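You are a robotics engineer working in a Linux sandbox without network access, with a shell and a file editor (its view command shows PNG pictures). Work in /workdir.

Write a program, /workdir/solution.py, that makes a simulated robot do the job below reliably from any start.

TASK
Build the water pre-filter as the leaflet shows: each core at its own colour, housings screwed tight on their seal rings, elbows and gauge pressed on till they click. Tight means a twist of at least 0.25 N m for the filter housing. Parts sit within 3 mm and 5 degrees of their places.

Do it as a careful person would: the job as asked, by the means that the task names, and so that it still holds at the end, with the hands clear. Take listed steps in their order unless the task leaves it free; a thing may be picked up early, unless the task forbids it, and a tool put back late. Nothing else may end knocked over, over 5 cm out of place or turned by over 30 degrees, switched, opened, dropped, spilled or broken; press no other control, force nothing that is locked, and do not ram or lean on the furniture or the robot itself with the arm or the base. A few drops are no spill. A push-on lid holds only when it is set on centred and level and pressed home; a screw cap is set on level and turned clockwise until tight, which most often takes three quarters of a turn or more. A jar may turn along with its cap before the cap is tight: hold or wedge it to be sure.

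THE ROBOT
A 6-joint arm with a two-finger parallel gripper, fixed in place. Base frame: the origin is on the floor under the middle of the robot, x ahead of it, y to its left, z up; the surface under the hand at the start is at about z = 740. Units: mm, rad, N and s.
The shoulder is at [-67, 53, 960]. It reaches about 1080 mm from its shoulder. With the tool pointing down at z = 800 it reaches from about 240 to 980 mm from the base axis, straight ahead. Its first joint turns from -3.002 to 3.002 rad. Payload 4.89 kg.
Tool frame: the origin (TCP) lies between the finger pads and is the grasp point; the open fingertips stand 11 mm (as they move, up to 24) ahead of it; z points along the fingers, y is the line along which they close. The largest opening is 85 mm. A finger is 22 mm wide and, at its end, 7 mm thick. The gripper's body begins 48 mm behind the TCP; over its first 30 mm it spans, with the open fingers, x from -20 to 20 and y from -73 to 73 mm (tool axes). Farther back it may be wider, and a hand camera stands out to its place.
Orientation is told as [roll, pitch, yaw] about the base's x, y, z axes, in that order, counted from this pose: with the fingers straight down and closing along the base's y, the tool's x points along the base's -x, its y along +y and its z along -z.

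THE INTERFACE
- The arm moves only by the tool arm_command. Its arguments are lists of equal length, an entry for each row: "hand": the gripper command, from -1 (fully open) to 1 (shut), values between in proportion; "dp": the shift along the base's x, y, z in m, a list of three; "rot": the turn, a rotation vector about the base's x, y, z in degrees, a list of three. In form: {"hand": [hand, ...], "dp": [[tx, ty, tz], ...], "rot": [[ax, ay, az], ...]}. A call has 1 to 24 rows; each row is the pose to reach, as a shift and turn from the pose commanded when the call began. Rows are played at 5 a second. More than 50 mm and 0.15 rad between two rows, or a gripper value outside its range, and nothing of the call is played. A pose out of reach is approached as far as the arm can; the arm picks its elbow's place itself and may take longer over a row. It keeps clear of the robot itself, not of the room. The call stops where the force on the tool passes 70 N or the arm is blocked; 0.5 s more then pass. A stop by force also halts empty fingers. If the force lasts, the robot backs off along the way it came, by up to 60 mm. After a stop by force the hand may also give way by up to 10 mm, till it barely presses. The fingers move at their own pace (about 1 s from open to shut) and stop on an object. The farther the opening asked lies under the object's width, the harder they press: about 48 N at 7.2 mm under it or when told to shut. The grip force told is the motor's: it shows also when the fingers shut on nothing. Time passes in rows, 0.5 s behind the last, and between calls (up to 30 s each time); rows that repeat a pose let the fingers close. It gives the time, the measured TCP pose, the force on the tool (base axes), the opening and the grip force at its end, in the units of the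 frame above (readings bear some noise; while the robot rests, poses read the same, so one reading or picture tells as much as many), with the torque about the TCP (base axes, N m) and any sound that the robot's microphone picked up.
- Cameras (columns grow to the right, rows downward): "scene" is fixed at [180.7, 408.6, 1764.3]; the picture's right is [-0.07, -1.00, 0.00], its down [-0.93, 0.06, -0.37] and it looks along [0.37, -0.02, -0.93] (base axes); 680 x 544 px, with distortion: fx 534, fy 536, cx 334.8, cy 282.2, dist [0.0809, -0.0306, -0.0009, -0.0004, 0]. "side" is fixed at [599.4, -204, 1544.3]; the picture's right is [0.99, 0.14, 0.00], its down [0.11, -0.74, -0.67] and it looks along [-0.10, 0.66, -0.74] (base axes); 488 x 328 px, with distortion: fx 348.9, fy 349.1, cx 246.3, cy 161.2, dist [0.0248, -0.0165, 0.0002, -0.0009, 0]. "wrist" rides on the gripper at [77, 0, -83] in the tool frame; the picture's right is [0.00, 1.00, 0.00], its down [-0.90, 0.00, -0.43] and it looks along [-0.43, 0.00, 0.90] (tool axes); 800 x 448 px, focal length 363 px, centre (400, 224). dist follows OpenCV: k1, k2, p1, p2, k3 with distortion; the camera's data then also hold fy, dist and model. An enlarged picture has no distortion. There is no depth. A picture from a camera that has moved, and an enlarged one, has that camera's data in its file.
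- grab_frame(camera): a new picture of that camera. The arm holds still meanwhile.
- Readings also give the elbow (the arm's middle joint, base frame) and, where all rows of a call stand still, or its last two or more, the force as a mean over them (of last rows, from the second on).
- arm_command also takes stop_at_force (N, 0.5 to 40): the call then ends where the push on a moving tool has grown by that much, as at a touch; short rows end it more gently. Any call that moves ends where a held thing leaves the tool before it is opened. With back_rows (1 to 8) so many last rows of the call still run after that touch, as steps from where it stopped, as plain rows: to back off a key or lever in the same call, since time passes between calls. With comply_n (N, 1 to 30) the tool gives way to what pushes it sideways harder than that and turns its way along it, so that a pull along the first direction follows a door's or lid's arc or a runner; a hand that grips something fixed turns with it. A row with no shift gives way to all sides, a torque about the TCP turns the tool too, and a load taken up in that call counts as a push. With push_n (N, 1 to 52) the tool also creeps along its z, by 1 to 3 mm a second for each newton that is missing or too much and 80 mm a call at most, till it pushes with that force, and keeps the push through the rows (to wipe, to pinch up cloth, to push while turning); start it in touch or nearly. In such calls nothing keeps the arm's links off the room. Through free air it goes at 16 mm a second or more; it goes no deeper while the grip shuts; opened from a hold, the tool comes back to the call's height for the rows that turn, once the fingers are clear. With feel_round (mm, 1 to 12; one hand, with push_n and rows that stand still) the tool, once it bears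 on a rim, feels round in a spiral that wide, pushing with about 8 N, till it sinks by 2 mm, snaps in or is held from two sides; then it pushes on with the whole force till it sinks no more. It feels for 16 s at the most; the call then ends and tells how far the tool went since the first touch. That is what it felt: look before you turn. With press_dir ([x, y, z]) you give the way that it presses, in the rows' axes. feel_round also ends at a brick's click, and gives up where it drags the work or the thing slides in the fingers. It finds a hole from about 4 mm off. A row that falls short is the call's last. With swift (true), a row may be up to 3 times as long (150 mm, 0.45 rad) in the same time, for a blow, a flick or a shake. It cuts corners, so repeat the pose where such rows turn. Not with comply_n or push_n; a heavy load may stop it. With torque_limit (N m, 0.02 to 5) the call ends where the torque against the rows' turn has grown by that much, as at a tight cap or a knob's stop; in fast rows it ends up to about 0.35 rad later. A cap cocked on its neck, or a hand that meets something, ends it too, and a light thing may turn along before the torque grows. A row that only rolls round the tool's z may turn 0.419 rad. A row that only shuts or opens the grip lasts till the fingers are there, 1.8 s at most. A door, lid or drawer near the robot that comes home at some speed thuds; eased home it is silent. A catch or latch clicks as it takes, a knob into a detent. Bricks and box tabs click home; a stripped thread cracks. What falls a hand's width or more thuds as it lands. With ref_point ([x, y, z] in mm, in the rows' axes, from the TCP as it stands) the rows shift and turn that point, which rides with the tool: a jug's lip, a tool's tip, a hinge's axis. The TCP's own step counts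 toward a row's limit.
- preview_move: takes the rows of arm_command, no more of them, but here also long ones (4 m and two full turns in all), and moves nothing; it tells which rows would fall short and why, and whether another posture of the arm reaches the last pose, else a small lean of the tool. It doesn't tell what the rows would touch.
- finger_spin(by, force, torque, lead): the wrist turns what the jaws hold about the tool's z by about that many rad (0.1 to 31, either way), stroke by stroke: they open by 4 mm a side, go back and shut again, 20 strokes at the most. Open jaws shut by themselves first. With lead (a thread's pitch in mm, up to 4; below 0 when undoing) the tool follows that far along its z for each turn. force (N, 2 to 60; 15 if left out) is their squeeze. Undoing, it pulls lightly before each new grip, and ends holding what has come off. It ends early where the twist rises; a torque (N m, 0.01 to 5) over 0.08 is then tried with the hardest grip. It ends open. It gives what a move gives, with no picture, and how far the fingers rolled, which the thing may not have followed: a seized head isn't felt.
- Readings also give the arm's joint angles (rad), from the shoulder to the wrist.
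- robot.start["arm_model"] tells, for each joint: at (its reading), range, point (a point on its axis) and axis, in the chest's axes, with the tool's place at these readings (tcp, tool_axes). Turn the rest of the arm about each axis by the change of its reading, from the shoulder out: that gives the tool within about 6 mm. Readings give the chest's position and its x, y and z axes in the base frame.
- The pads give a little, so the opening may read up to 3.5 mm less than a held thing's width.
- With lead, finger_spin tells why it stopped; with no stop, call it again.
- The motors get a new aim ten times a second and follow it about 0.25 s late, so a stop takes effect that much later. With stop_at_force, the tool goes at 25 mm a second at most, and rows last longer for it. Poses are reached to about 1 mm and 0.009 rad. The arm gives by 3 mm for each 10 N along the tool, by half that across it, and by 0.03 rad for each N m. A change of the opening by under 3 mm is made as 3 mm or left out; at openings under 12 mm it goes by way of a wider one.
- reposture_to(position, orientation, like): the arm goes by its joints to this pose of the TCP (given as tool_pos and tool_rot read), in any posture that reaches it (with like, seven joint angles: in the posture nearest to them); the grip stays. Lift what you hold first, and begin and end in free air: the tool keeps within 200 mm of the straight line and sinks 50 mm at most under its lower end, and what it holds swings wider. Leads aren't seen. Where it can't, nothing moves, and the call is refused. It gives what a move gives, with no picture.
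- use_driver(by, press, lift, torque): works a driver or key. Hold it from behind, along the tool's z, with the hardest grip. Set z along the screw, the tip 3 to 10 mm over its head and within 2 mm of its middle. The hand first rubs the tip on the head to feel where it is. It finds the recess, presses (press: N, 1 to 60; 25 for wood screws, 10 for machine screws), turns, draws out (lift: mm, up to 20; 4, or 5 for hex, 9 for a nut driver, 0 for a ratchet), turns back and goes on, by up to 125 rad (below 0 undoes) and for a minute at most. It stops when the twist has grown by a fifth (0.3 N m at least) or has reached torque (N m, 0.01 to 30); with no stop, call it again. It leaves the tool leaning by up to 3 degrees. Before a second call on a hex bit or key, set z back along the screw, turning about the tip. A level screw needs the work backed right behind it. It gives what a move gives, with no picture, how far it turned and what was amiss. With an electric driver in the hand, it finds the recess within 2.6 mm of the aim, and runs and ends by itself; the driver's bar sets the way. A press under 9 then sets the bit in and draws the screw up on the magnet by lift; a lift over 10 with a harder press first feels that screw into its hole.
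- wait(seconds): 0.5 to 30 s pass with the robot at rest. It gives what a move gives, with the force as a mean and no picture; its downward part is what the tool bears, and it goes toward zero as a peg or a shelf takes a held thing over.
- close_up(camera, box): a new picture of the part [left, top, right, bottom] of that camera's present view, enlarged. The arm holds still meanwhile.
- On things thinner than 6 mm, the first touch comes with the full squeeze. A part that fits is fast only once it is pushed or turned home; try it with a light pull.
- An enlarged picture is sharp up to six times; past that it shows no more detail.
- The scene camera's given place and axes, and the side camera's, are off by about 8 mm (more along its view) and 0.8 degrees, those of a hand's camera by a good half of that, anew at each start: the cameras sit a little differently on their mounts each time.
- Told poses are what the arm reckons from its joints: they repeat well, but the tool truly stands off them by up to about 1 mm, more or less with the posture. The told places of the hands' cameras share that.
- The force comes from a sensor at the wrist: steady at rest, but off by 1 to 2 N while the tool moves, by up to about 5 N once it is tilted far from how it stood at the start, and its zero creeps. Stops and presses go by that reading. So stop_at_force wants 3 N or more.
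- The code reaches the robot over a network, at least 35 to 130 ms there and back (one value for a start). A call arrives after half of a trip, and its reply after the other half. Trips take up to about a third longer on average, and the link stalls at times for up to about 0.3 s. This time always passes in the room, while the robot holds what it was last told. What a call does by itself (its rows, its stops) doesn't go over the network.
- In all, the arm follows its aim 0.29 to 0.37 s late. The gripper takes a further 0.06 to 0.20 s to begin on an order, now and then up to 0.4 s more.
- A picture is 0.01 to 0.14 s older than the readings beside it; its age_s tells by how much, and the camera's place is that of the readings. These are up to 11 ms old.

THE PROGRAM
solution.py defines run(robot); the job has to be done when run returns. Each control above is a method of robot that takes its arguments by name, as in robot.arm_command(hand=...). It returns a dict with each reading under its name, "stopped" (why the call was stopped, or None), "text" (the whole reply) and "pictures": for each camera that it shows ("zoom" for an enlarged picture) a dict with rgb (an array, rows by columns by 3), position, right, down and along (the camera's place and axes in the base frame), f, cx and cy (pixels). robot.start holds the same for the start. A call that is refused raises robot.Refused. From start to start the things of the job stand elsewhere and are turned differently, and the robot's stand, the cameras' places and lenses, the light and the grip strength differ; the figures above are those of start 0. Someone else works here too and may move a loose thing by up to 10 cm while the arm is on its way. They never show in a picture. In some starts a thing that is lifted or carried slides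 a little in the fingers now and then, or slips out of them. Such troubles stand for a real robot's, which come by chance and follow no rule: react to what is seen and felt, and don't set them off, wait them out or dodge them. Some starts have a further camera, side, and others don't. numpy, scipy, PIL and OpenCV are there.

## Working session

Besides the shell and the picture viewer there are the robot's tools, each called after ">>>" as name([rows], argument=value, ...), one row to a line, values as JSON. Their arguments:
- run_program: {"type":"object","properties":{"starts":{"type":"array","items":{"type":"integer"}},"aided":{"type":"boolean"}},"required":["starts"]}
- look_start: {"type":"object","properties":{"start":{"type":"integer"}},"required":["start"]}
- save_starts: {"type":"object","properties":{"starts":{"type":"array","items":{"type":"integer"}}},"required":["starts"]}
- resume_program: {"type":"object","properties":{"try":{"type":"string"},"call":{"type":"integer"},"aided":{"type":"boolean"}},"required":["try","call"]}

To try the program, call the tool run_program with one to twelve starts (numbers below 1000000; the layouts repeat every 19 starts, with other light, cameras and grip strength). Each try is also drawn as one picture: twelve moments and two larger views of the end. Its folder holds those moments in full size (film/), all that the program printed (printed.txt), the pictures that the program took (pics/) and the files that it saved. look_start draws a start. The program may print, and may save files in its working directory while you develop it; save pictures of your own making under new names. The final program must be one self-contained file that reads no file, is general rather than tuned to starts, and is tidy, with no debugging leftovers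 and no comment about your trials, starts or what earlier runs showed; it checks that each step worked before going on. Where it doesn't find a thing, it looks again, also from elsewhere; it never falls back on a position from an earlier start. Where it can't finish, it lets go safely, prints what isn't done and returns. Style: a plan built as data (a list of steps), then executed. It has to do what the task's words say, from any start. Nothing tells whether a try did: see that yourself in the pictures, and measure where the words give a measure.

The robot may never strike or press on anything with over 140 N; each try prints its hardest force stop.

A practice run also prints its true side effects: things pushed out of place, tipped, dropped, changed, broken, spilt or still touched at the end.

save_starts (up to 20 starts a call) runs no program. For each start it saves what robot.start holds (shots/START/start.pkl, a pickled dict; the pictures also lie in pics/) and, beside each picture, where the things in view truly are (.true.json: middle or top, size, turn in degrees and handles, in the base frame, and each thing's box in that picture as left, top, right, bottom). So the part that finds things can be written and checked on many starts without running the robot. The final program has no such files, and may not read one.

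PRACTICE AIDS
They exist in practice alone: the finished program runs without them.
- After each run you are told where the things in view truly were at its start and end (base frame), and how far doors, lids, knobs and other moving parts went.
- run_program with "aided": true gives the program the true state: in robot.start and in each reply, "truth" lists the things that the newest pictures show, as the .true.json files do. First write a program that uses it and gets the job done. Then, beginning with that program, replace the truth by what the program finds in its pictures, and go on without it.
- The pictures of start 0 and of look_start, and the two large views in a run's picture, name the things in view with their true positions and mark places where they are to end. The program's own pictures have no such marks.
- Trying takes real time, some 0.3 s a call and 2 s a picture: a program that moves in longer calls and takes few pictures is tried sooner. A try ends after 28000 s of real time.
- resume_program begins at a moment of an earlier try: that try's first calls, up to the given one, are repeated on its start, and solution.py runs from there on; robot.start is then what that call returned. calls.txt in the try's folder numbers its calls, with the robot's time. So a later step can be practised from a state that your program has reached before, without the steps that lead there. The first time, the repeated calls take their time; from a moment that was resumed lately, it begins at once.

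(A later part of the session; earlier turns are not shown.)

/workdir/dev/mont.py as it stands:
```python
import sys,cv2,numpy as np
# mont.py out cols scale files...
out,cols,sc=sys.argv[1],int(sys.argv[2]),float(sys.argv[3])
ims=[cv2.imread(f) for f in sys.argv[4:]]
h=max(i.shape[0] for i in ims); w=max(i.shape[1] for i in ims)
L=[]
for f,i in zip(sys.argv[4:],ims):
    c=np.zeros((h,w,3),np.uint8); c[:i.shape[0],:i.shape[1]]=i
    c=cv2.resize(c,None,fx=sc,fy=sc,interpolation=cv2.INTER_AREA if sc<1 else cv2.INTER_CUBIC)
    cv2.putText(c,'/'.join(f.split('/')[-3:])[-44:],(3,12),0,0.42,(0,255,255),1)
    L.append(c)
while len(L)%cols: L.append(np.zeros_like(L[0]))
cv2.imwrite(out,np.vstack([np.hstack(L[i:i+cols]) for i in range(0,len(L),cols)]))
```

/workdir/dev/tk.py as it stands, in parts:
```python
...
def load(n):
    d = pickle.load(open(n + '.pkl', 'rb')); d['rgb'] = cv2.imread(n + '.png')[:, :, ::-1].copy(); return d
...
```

View /workdir/v/a.png

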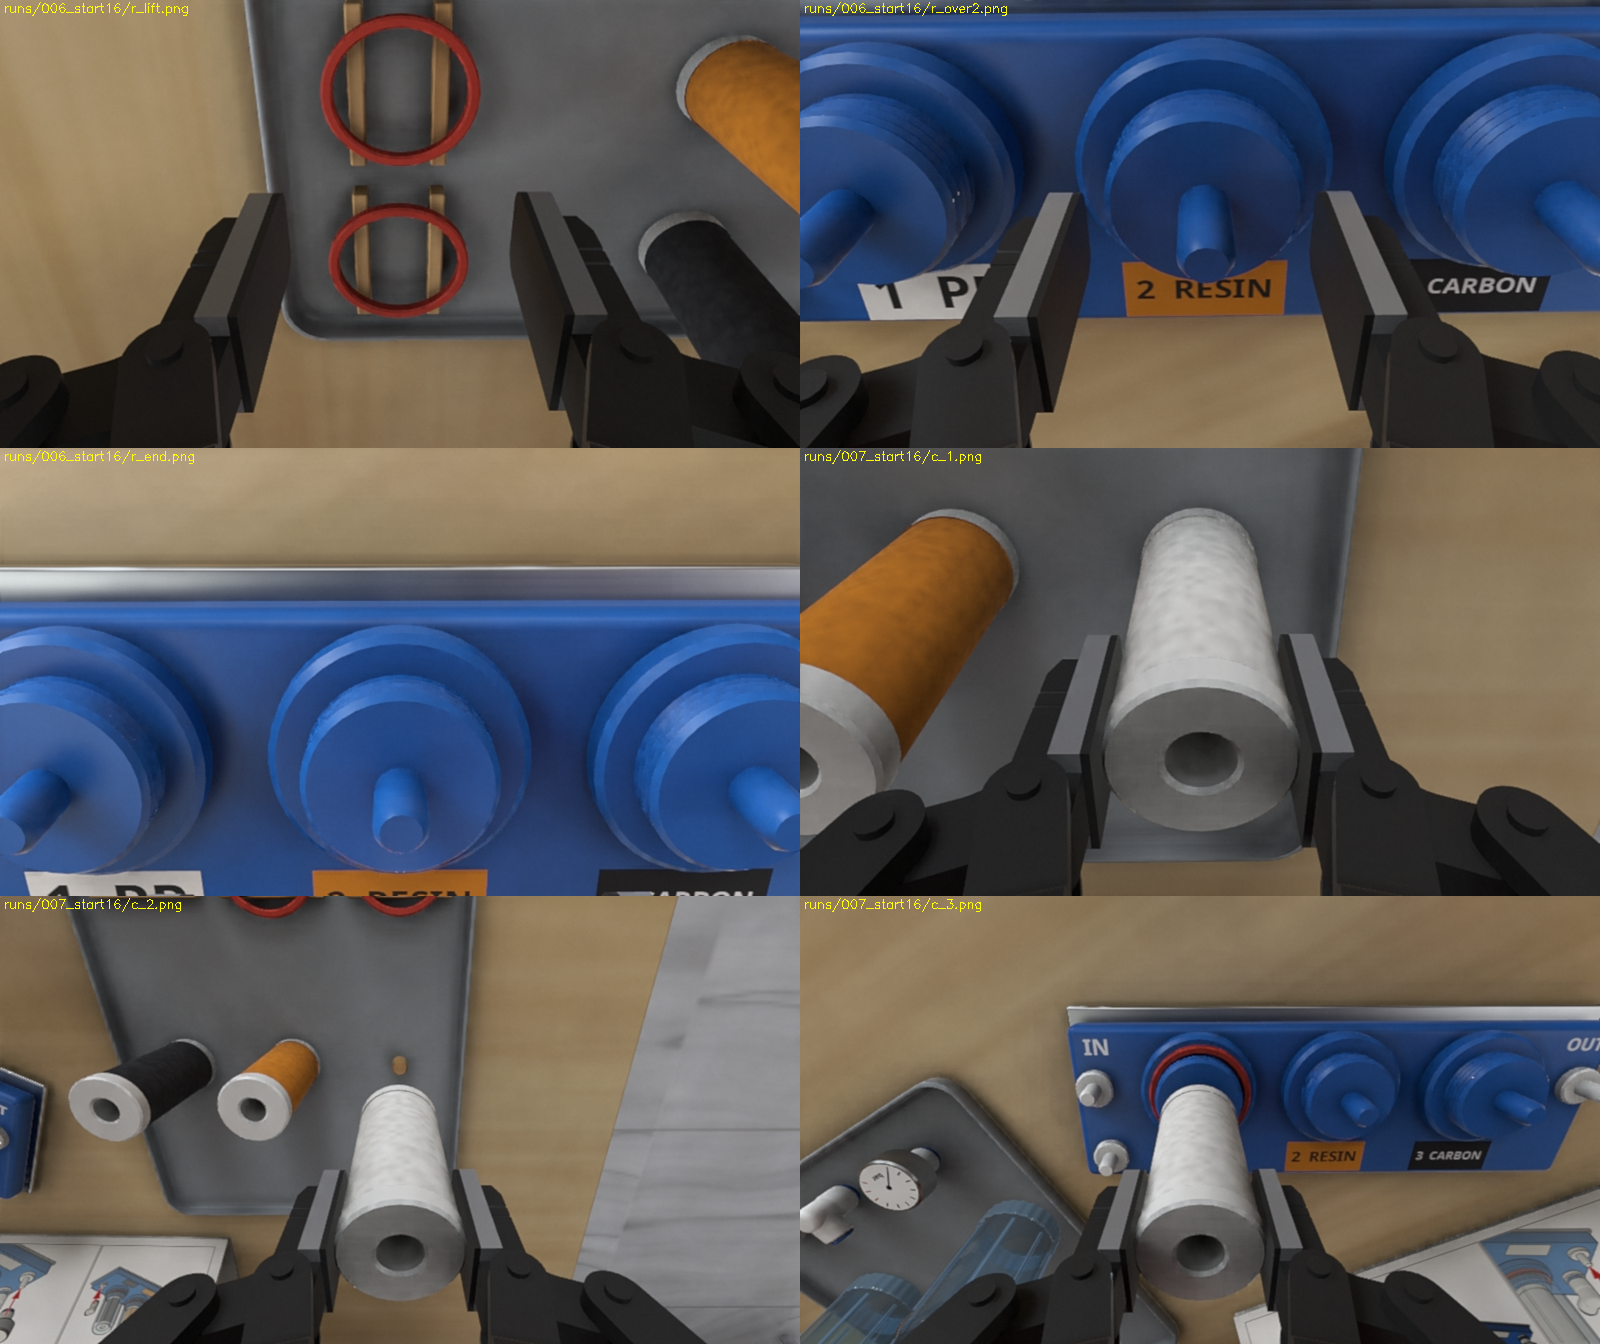

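View /workdir/v/b.png

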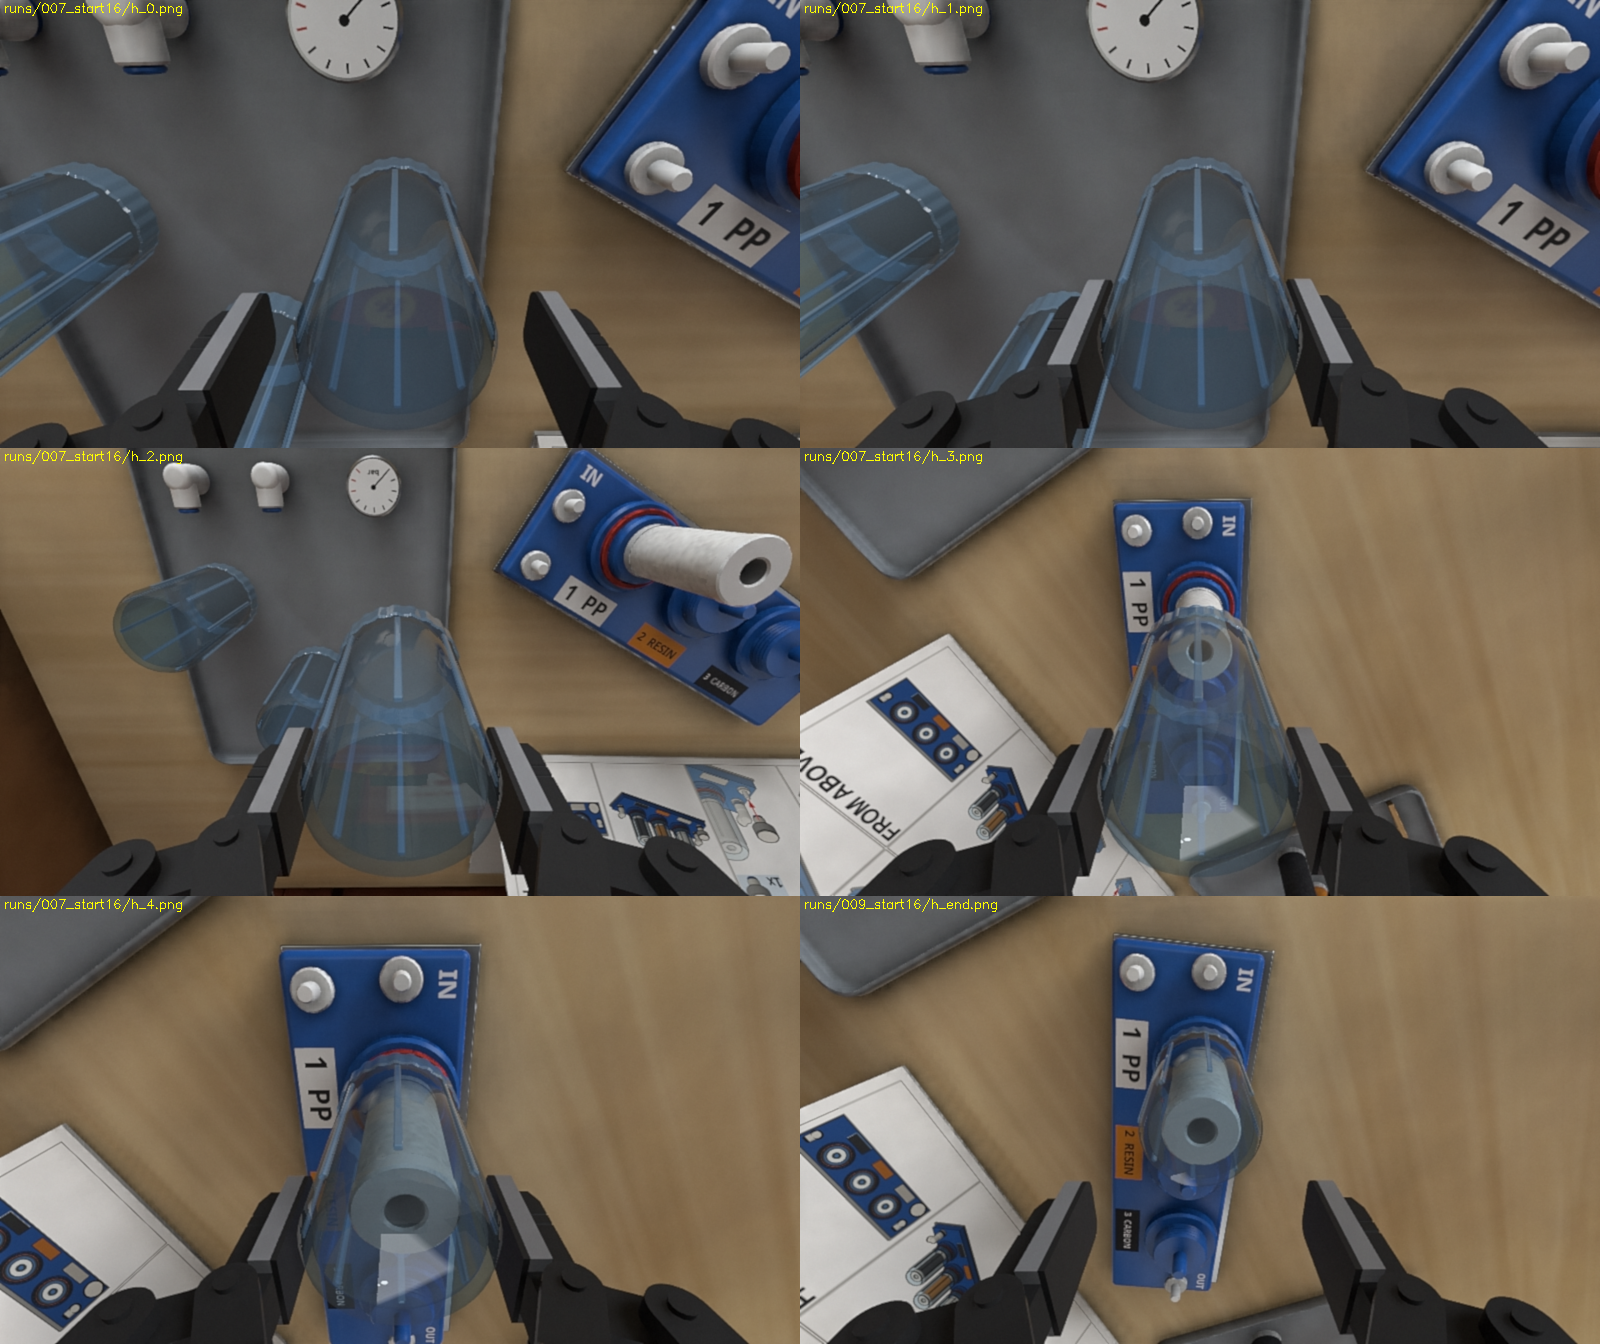

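```bash
cd /workdir && R=runs/006_start16 && python dev/mont.py v/a.png 2 1 $R/r_w0.png $R/r_w1.png $R/r_w2.png $R/r_w3.png $R/r_w4.png $R/r_w5.png $R/r_wend.png runs/004_start16/elbow_low_5.png; python - <<'E'
import pickle
s=pickle.load(open('shots/0/start.pkl','rb'))
print(s.keys()); print(s['arm_model']); print(s['text'][:1500])
E
cat shots/0/pics/000_scene.true.json | head -c 1500; cat runs/010_start16/calls.txt | tail -5
```

```text
dict_keys(['stopped', 'text', 'clock', 'tool_pos', 'tool_rot', 'ft_force', 'ft_torque', 'opening', 'grasp_force', 'joint angles', 'elbow', 'chest position', 'chest axes', 'pictures', 'arm_model'])
{'at': [1.1781, 0.07365, 0.0, 1.65108, 1.72456, 1.5708, 1.17792], 'range': [[-2.96706, 2.96706], [-1.65806, 1.95477], [0.0, 0.0], [0.03491, 2.86234], [-1.15192, 4.76475], [-2.96706, 2.96706], [-3.05433, 3.05433]], 'point': [[60.0, 0.0, 0.0], [-67.5, 52.8, 0.0], [-67.5, 52.8, 0.0], [65.5, 31.6, 423.8], [213.8, 389.5, 363.7], [96.4, 438.1, 363.7], [134.7, 530.4, 263.6]], 'axis': [[0.0, 0.0, 1.0], [-0.9239, 0.3827, 0.0], [0.0, 0.0, 0.0], [-0.9239, 0.3827, 0.0], [0.9239, -0.3827, 0.0], [-0.3827, -0.9239, 0.0003], [-0.0001, -0.0003, -1.0]], 'slides': [False, False, False, False, False, False, False], 'tcp': [134.7, 530.4, 121.6], 'tool_axes': [[-1.0, -0.0001, 0.0001], [-0.0001, 1.0, -0.0003], [-0.0001, -0.0003, -1.0]]}
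clock: 0.0
tool_pos: [134.5, 530.5, 1081.6]
tool_rot: [0.0, 0.0, 0.0]
ft_force: [0.0, 0.0, 0.0]
ft_torque: [0.0, 0.0, 0.0]
opening: 85.3
grasp_force: 0.0
joint angles: [1.178, 0.073, 0.0, 1.651, 1.724, 1.571, 1.178]
elbow: [65.9, 31.8, 1384.0]
chest position: [-0.2, -0.3, 960.0]
chest axes: [[1.0, 0.0, 0.0], [0.0, 1.0, 0.0], [0.0, 0.0, 1.0]]
{"time_s": 0.0, "things": [{"name": "filter manifold", "centre": [556.0, 403.0, 774.0], "size": [320.0, 110.0, 68.0], "yaw": 65.0, "tilt": 0, "foot_top_z": [740.0, 808.0], "box": [245, 251, 410, 352]}, {"name": "seal ring", "centre": [196.0, 662.0, 754.0], "size": [56.0, 56.0, 5.0], "yaw": -31.0, "tilt": 0, "foot_top_z": [752.0, 757.0], "box": [176, 486, 210, 523]}, {"name": "white filter core", "centre": [258.0, 764.0, 786.0], "size": [36.0, 34.0, 85.0], "yaw": -31.0, "tilt": 0, "foot_top_z": [744.0, 829.0], "box": [108, 457, 148, 483]}, {"name": "seal ring", "centre": [260.0, 623.0, 754.0], "size": [56.0, 56.0, 5.0], "yaw": -31.0, "tilt": 0, "foot_top_z": [752.0, 757.0], "box": [200, 446, 232, 479]}, {"name": "orange filter core", "centre": [322.0, 726.0, 786.0], "size": [36.0, 34.0, 85.0], "yaw": -31.0, "tilt": 0, "foot_top_z": [744.0, 829.0], "box": [135, 415, 172, 443]}, {"name": "seal ring", "centre": [324.0, 584.0, 754.0], "size": [56.0, 56.0, 5.0], "yaw": -31.0, "tilt": 0, "foot_top_z": [752.0, 757.0], "box": [223, 407, 253, 440]}, {"name": "black filter core", "centre": [386.0, 687.0, 786.0], "size": [36.0, 34.0, 85.0], "yaw": -31.0, "tilt": 0, "foot_top_z": [744.0, 829.0], "box": [161, 376, 194, 405]}, {"name": "filter housing", "centre": [714.0, 311.0, 794.0], "size": [57.0, 57.0, 101.0], "yaw": -45.0, "tilt": 0, "foot_top_z": [744.0, 845.0], "box": [352, 193, 382, 240]}, {"name": "filter housing", "centre": [820.0, 311.0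, 794.0], "size": [57.0, 57.0, 101.0], "yaw"196 369.9 s arm_command
197 371.4 s arm_command
198 371.5 s grab_frame
199 373.3 s arm_command
200 374.4 s arm_command
```

View /workdir/v/a.png

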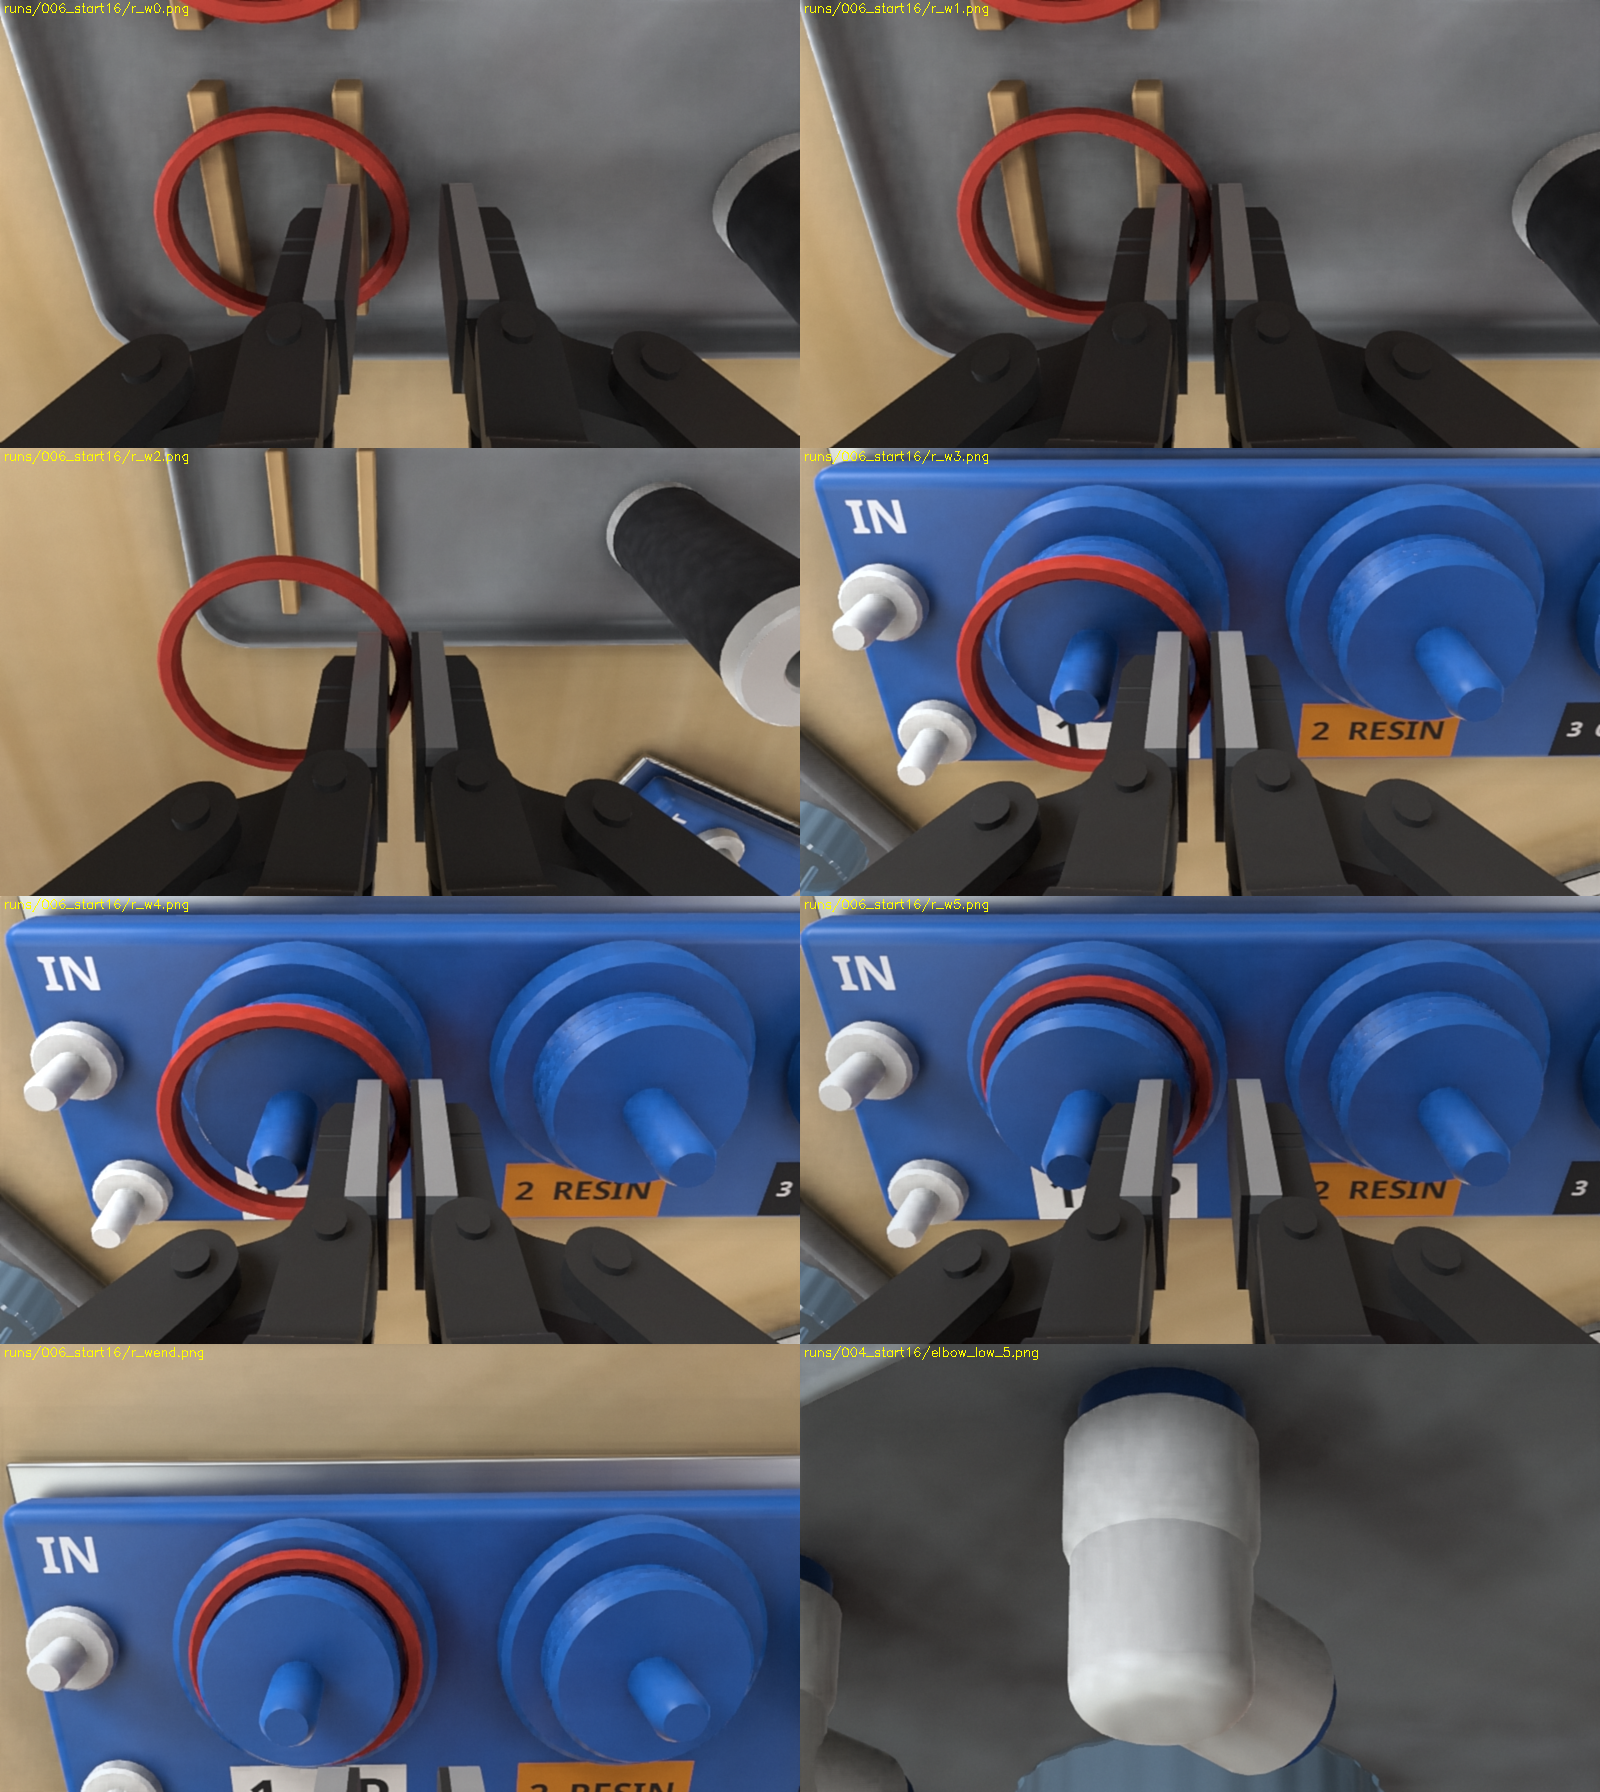

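>>> save_starts(starts=[19,20,21,22,23,24,25,26,27,28,29,30,31,32,33,34,35,36,37])

```text
shots/19: start.pkl, pics/000_scene.true.json, pics/000_wrist.true.json, pics/000_side.true.json
shots/20: start.pkl, pics/000_scene.true.json, pics/000_wrist.true.json, pics/000_side.true.json
shots/21: start.pkl, pics/000_scene.true.json, pics/000_wrist.true.json, pics/000_side.true.json
shots/22: start.pkl, pics/000_scene.true.json, pics/000_wrist.true.json, pics/000_side.true.json
shots/23: start.pkl, pics/000_scene.true.json, pics/000_wrist.true.json, pics/000_side.true.json
shots/24: start.pkl, pics/000_scene.true.json, pics/000_wrist.true.json, pics/000_side.true.json
shots/25: start.pkl, pics/000_scene.true.json, pics/000_wrist.true.json, pics/000_side.true.json
shots/26: start.pkl, pics/000_scene.true.json, pics/000_wrist.true.json, pics/000_side.true.json
shots/27: start.pkl, pics/000_scene.true.json, pics/000_wrist.true.json, pics/000_side.true.json
shots/28: start.pkl, pics/000_scene.true.json, pics/000_wrist.true.json, pics/000_side.true.json
shots/29: start.pkl, pics/000_scene.true.json, pics/000_wrist.true.json, pics/000_side.true.json
shots/30: start.pkl, pics/000_scene.true.json, pics/000_wrist.true.json, pics/000_side.true.json
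shots/31: start.pkl, pics/000_scene.true.json, pics/000_wrist.true.json, pics/000_side.true.json
shots/32: start.pkl, pics/000_scene.true.json, pics/000_wrist.true.json, pics/000_side.true.json
shots/33: start.pkl, pics/000_scene.true.json, pics/000_wrist.true.json, pics/000_side.true.json
shots/34: start.pkl, pics/000_scene.true.json, pics/000_wrist.true.json, pics/000_side.true.json
shots/35: start.pkl, pics/000_scene.true.json, pics/000_wrist.true.json, pics/000_side.true.json
shots/36: start.pkl, pics/000_scene.true.json, pics/000_wrist.true.json, pics/000_side.true.json
shots/37: start.pkl, pics/000_scene.true.json, pics/000_wrist.true.json, pics/000_side.true.json
```

```bash
cd /workdir && python - <<'E'
import json,pickle,numpy as np
for s in range(38):
    st=pickle.load(open(f'shots/{s}/start.pkl','rb'))
    T=json.load(open(f'shots/{s}/pics/000_scene.true.json'))['things']
    m=[t for t in T if 'manifold' in t['name']]
    print(s,st['tool_pos'],list(st['pictures']),np.round(st['pictures']['scene']['position']),st['pictures']['scene']['rgb'].shape,round(st['pictures']['scene']['f']),st['pictures']['wrist']['f'],m and (m[0]['centre'],m[0]['yaw'],m[0]['foot_top_z']),st['arm_model']['point'][0], sorted(set(t['name'] for t in T)-{'filter manifold','seal ring','white filter core','orange filter core','black filter core','filter housing','elbow fitting','pressure gauge'}))
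print({k:v for k,v in st['pictures']['wrist'].items() if k!='rgb'})
print({k:v for k,v in st['pictures']['scene'].items() if k!='rgb'})
E
```

```text
0 [134.5, 530.5, 1081.6] ['scene', 'wrist', 'side'] [ 181.  409. 1764.] (544, 680, 3) 534 363.1 ([556.0, 403.0, 774.0], 65.0, [740.0, 808.0]) [60.0, 0.0, 0.0] ['filter core tray']
1 [261.1, 503.7, 1083.7] ['scene', 'wrist', 'side'] [  39.  439. 2113.] (544, 680, 3) 664 363.1 ([542.0, 538.0, 774.0], 15.0, [740.0, 808.0]) [60.0, 0.0, 0.0] ['filter core tray']
2 [14.9, 489.9, 1042.2] ['scene', 'wrist', 'side'] [ 154.  583. 1789.] (544, 680, 3) 452 363.1 ([513.0, 553.0, 774.0], -167.0, [740.0, 808.0]) [60.0, 0.0, 0.0] []
3 [201.9, 441.0, 1091.0] ['scene', 'wrist', 'side'] [ 249.  371. 1809.] (544, 680, 3) 589 363.1 ([396.0, 450.0, 774.0], -113.0, [740.0, 808.0]) [60.0, 0.0, 0.0] []
4 [232.8, 439.7, 996.9] ['scene', 'wrist', 'side'] [ 287.  301. 1784.] (544, 680, 3) 528 363.1 ([434.0, 587.0, 774.0], 25.0, [740.0, 808.0]) [60.0, 0.0, 0.0] []
5 [134.5, 608.7, 1074.9] ['scene', 'wrist', 'side'] [ 481.  261. 1758.] (544, 680, 3) 537 363.1 ([504.0, 611.0, 774.0], 51.0, [740.0, 808.0]) [60.0, 0.0, 0.0] []
6 [494.2, 374.7, 1068.5] ['scene', 'wrist', 'side'] [ 351.  306. 1796.] (544, 680, 3) 572 363.1 ([529.0, 484.0, 774.0], 22.0, [740.0, 808.0]) [60.0, 0.0, 0.0] ['filter housing tray']
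7 [70.2, 438.4, 1080.7] ['scene', 'wrist', 'side'] [ 526.  180. 1748.] (544, 680, 3) 494 363.1 ([415.0, 500.0, 774.0], -116.0, [740.0, 808.0]) [60.0, 0.0, 0.0] []
8 [412.1, 224.1, 1002.8] ['scene', 'wrist', 'side'] [ 195.  442. 1774.] (544, 680, 3) 437 363.1 ([524.0, 436.0, 774.0], -117.0, [740.0, 808.0]) [60.0, 0.0, 0.0] []
9 [451.3, 196.5, 1056.0] ['scene', 'wrist', 'side'] [ 149.  476. 1783.] (544, 680, 3) 446 363.1 ([429.0, 426.0, 774.0], -170.0, [740.0, 808.0]) [60.0, 0.0, 0.0] ['filter housing tray']
10 [516.5, 304.0, 1021.0] ['scene', 'wrist', 'side'] [ 386.  181. 1762.] (544, 680, 3) 524 363.1 ([475.0, 478.0, 774.0], 34.0, [740.0, 808.0]) [60.0, 0.0, 0.0] ['filter housing tray']
11 [148.6, 464.3, 991.3] ['scene', 'wrist', 'side'] [ 369.  459. 1821.] (544, 680, 3) 536 363.1 ([509.0, 528.0, 774.0], 21.0, [740.0, 808.0]) [60.0, 0.0, 0.0] []
12 [246.9, 466.6, 1002.8] ['scene', 'wrist', 'side'] [ 486.  627. 1823.] (544, 680, 3) 543 363.1 ([473.0, 529.0, 774.0], 47.0, [740.0, 808.0]) [60.0, 0.0, 0.0] ['filter core tray']
13 [521.8, 203.5, 1067.6] ['scene', 'wrist', 'side'] [ 219.  488. 1814.] (544, 680, 3) 491 363.1 ([505.0, 644.0, 774.0], -34.0, [740.0, 808.0]) [60.0, 0.0, 0.0] ['filter housing tray']
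14 [379.7, 249.2, 1012.1] ['scene', 'wrist', 'side'] [ 288.  405. 1782.] (544, 680, 3) 477 363.1 ([519.0, 474.0, 774.0], -170.0, [740.0, 808.0]) [60.0, 0.0, 0.0] []
15 [76.5, 550.1, 1046.8] ['scene', 'wrist', 'side'] [ 299.  402. 1801.] (544, 680, 3) 558 363.1 ([436.0, 564.0, 774.0], 98.0, [740.0, 808.0]) [60.0, 0.0, 0.0] ['filter core tray']
16 [612.1, 15.2, 1042.4] ['scene', 'wrist', 'side'] [ 206.  220. 1800.] (544, 680, 3) 570 363.1 ([516.0, 517.0, 774.0], 106.0, [740.0, 808.0]) [60.0, 0.0, 0.0] ['filter housing tray']
17 [464.1, 406.1, 1041.6] ['scene', 'wrist', 'side'] [ 585.  751. 1771.] (544, 680, 3) 575 363.1 ([355.0, 500.0, 774.0], -120.0, [740.0, 808.0]) [60.0, 0.0, 0.0] ['filter housing tray']
18 [253.6, 428.7, 1033.6] ['scene', 'wrist', 'side'] [ 271.  289. 1809.] (544, 680, 3) 512 363.1 ([339.0, 490.0, 774.0], 2.0, [740.0, 808.0]) [60.0, 0.0, 0.0] []
19 [545.8, 128.9, 1087.6] ['scene', 'wrist', 'side'] [ 283.  364. 1793.] (544, 680, 3) 522 363.1 ([556.0, 403.0, 774.0], 65.0, [740.0, 808.0]) [60.0, 0.0, 0.0] ['filter housing tray']
20 [630.1, 73.7, 1017.9] ['scene', 'wrist', 'side'] [ 278.  434. 1817.] (544, 680, 3) 430 363.1 ([542.0, 538.0, 774.0], 15.0, [740.0, 808.0]) [60.0, 0.0, 0.0] ['filter housing tray']
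21 [559.9, 33.0, 1063.8] ['scene', 'wrist', 'side'] [ 255.  251. 1794.] (544, 680, 3) 556 363.1 ([513.0, 553.0, 774.0], -167.0, [740.0, 808.0]) [60.0, 0.0, 0.0] []
22 [358.1, 362.0, 1076.5] ['scene', 'wrist', 'side'] [ 328.   32. 2083.] (544, 680, 3) 736 363.1 ([396.0, 450.0, 774.0], -113.0, [740.0, 808.0]) [60.0, 0.0, 0.0] ['filter housing tray']
23 [-18.1, 538.7, 1013.0] ['scene', 'wrist', 'side'] [ 277.  425. 1810.] (544, 680, 3) 589 363.1 ([434.0, 587.0, 774.0], 25.0, [740.0, 808.0]) [60.0, 0.0, 0.0] []
24 [119.5, 486.6, 1095.1] ['scene', 'wrist', 'side'] [ 284.  522. 1810.] (544, 680, 3) 485 363.1 ([504.0, 611.0, 774.0], 51.0, [740.0, 808.0]) [60.0, 0.0, 0.0] []
25 [138.3, 499.5, 1072.4] ['scene', 'wrist', 'side'] [ 256.  502. 1798.] (544, 680, 3) 493 363.1 ([529.0, 484.0, 774.0], 22.0, [740.0, 808.0]) [60.0, 0.0, 0.0] []
26 [558.4, 214.8, 1015.7] ['scene', 'wrist', 'side'] [ 361.  599. 1805.] (544, 680, 3) 479 363.1 ([415.0, 500.0, 774.0], -116.0, [740.0, 808.0]) [60.0, 0.0, 0.0] ['filter housing tray']
27 [530.7, 180.7, 1010.1] ['scene', 'wrist', 'side'] [ 156.  382. 1759.] (544, 680, 3) 482 363.1 ([524.0, 436.0, 774.0], -117.0, [740.0, 808.0]) [60.0, 0.0, 0.0] ['filter housing tray']
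28 [432.3, 467.1, 1001.0] ['scene', 'wrist', 'side'] [ 563.  450. 1812.] (544, 680, 3) 562 363.1 ([429.0, 426.0, 774.0], -170.0, [740.0, 808.0]) [60.0, 0.0, 0.0] ['filter core tray', 'filter housing tray', 'pre-filter leaflet']
29 [353.5, 267.7, 1069.8] ['scene', 'wrist', 'side'] [ 222.  263. 1752.] (544, 680, 3) 571 363.1 ([475.0, 478.0, 774.0], 34.0, [740.0, 808.0]) [60.0, 0.0, 0.0] []
30 [177.0, 504.4, 1046.6] ['scene', 'wrist', 'side'] [ 315.  280. 2138.] (544, 680, 3) 736 363.1 ([509.0, 528.0, 774.0], 21.0, [740.0, 808.0]) [60.0, 0.0, 0.0] []
31 [394.5, 280.4, 1004.8] ['scene', 'wrist', 'side'] [ 129.  428. 1757.] (544, 680, 3) 499 363.1 ([473.0, 529.0, 774.0], 47.0, [740.0, 808.0]) [60.0, 0.0, 0.0] []
32 [587.2, 180.4, 1033.4] ['scene', 'wrist', 'side'] [ 140.  361. 1771.] (544, 680, 3) 562 363.1 ([505.0, 644.0, 774.0], -34.0, [740.0, 808.0]) [60.0, 0.0, 0.0] ['filter housing tray']
33 [388.5, 374.2, 1007.8] ['scene', 'wrist', 'side'] [ 445.  293. 1794.] (544, 680, 3) 563 363.1 ([519.0, 474.0, 774.0], -170.0, [740.0, 808.0]) [60.0, 0.0, 0.0] []
34 [389.4, 454.4, 1098.6] ['scene', 'wrist', 'side'] [ 332.  451. 1813.] (544, 680, 3) 552 363.1 ([436.0, 564.0, 774.0], 98.0, [740.0, 808.0]) [60.0, 0.0, 0.0] []
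35 [249.1, 511.7, 989.0] ['scene', 'wrist', 'side'] [ -58.  342. 2090.] (544, 680, 3) 711 363.1 ([516.0, 517.0, 774.0], 106.0, [740.0, 808.0]) [60.0, 0.0, 0.0] ['filter core tray']
36 [72.6, 430.0, 1021.7] ['scene', 'wrist', 'side'] [ 127.  498. 1791.] (544, 680, 3) 449 363.1 ([355.0, 500.0, 774.0], -120.0, [740.0, 808.0]) [60.0, 0.0, 0.0] []
37 [531.2, 236.2, 1058.0] ['scene', 'wrist', 'side'] [ 175.  392. 1816.] (544, 680, 3) 508 363.1 ([339.0, 490.0, 774.0], 2.0, [740.0, 808.0]) [60.0, 0.0, 0.0] ['filter housing tray']
{'position': array([ 453.8,  236.8, 1141.9]), 'right': array([-5.0e-04,  1.0e+00,  1.6e-03]), 'down': array([ 9.030e-01, -3.000e-04,  4.298e-01]), 'along': array([ 0.4298,  0.0016, -0.903 ]), 'f': 363.1, 'cx': 400.0, 'cy': 224.0, 'age_s': 0.041}
{'position': array([ 174.7,  391.8, 1815.8]), 'right': array([ 0.3718, -0.9283,  0.    ]), 'down': array([-0.9164, -0.3671, -0.1594]), 'along': array([ 0.1479,  0.0593, -0.9872]), 'f': 508.3, 'cx': 334.8, 'cy': 282.2, 'fy': 510.1, 'dist': array([ 0.0809, -0.0306, -0.0009, -0.0004,  0.    ]), 'model': 'radial', 'age_s': 0.09}
```

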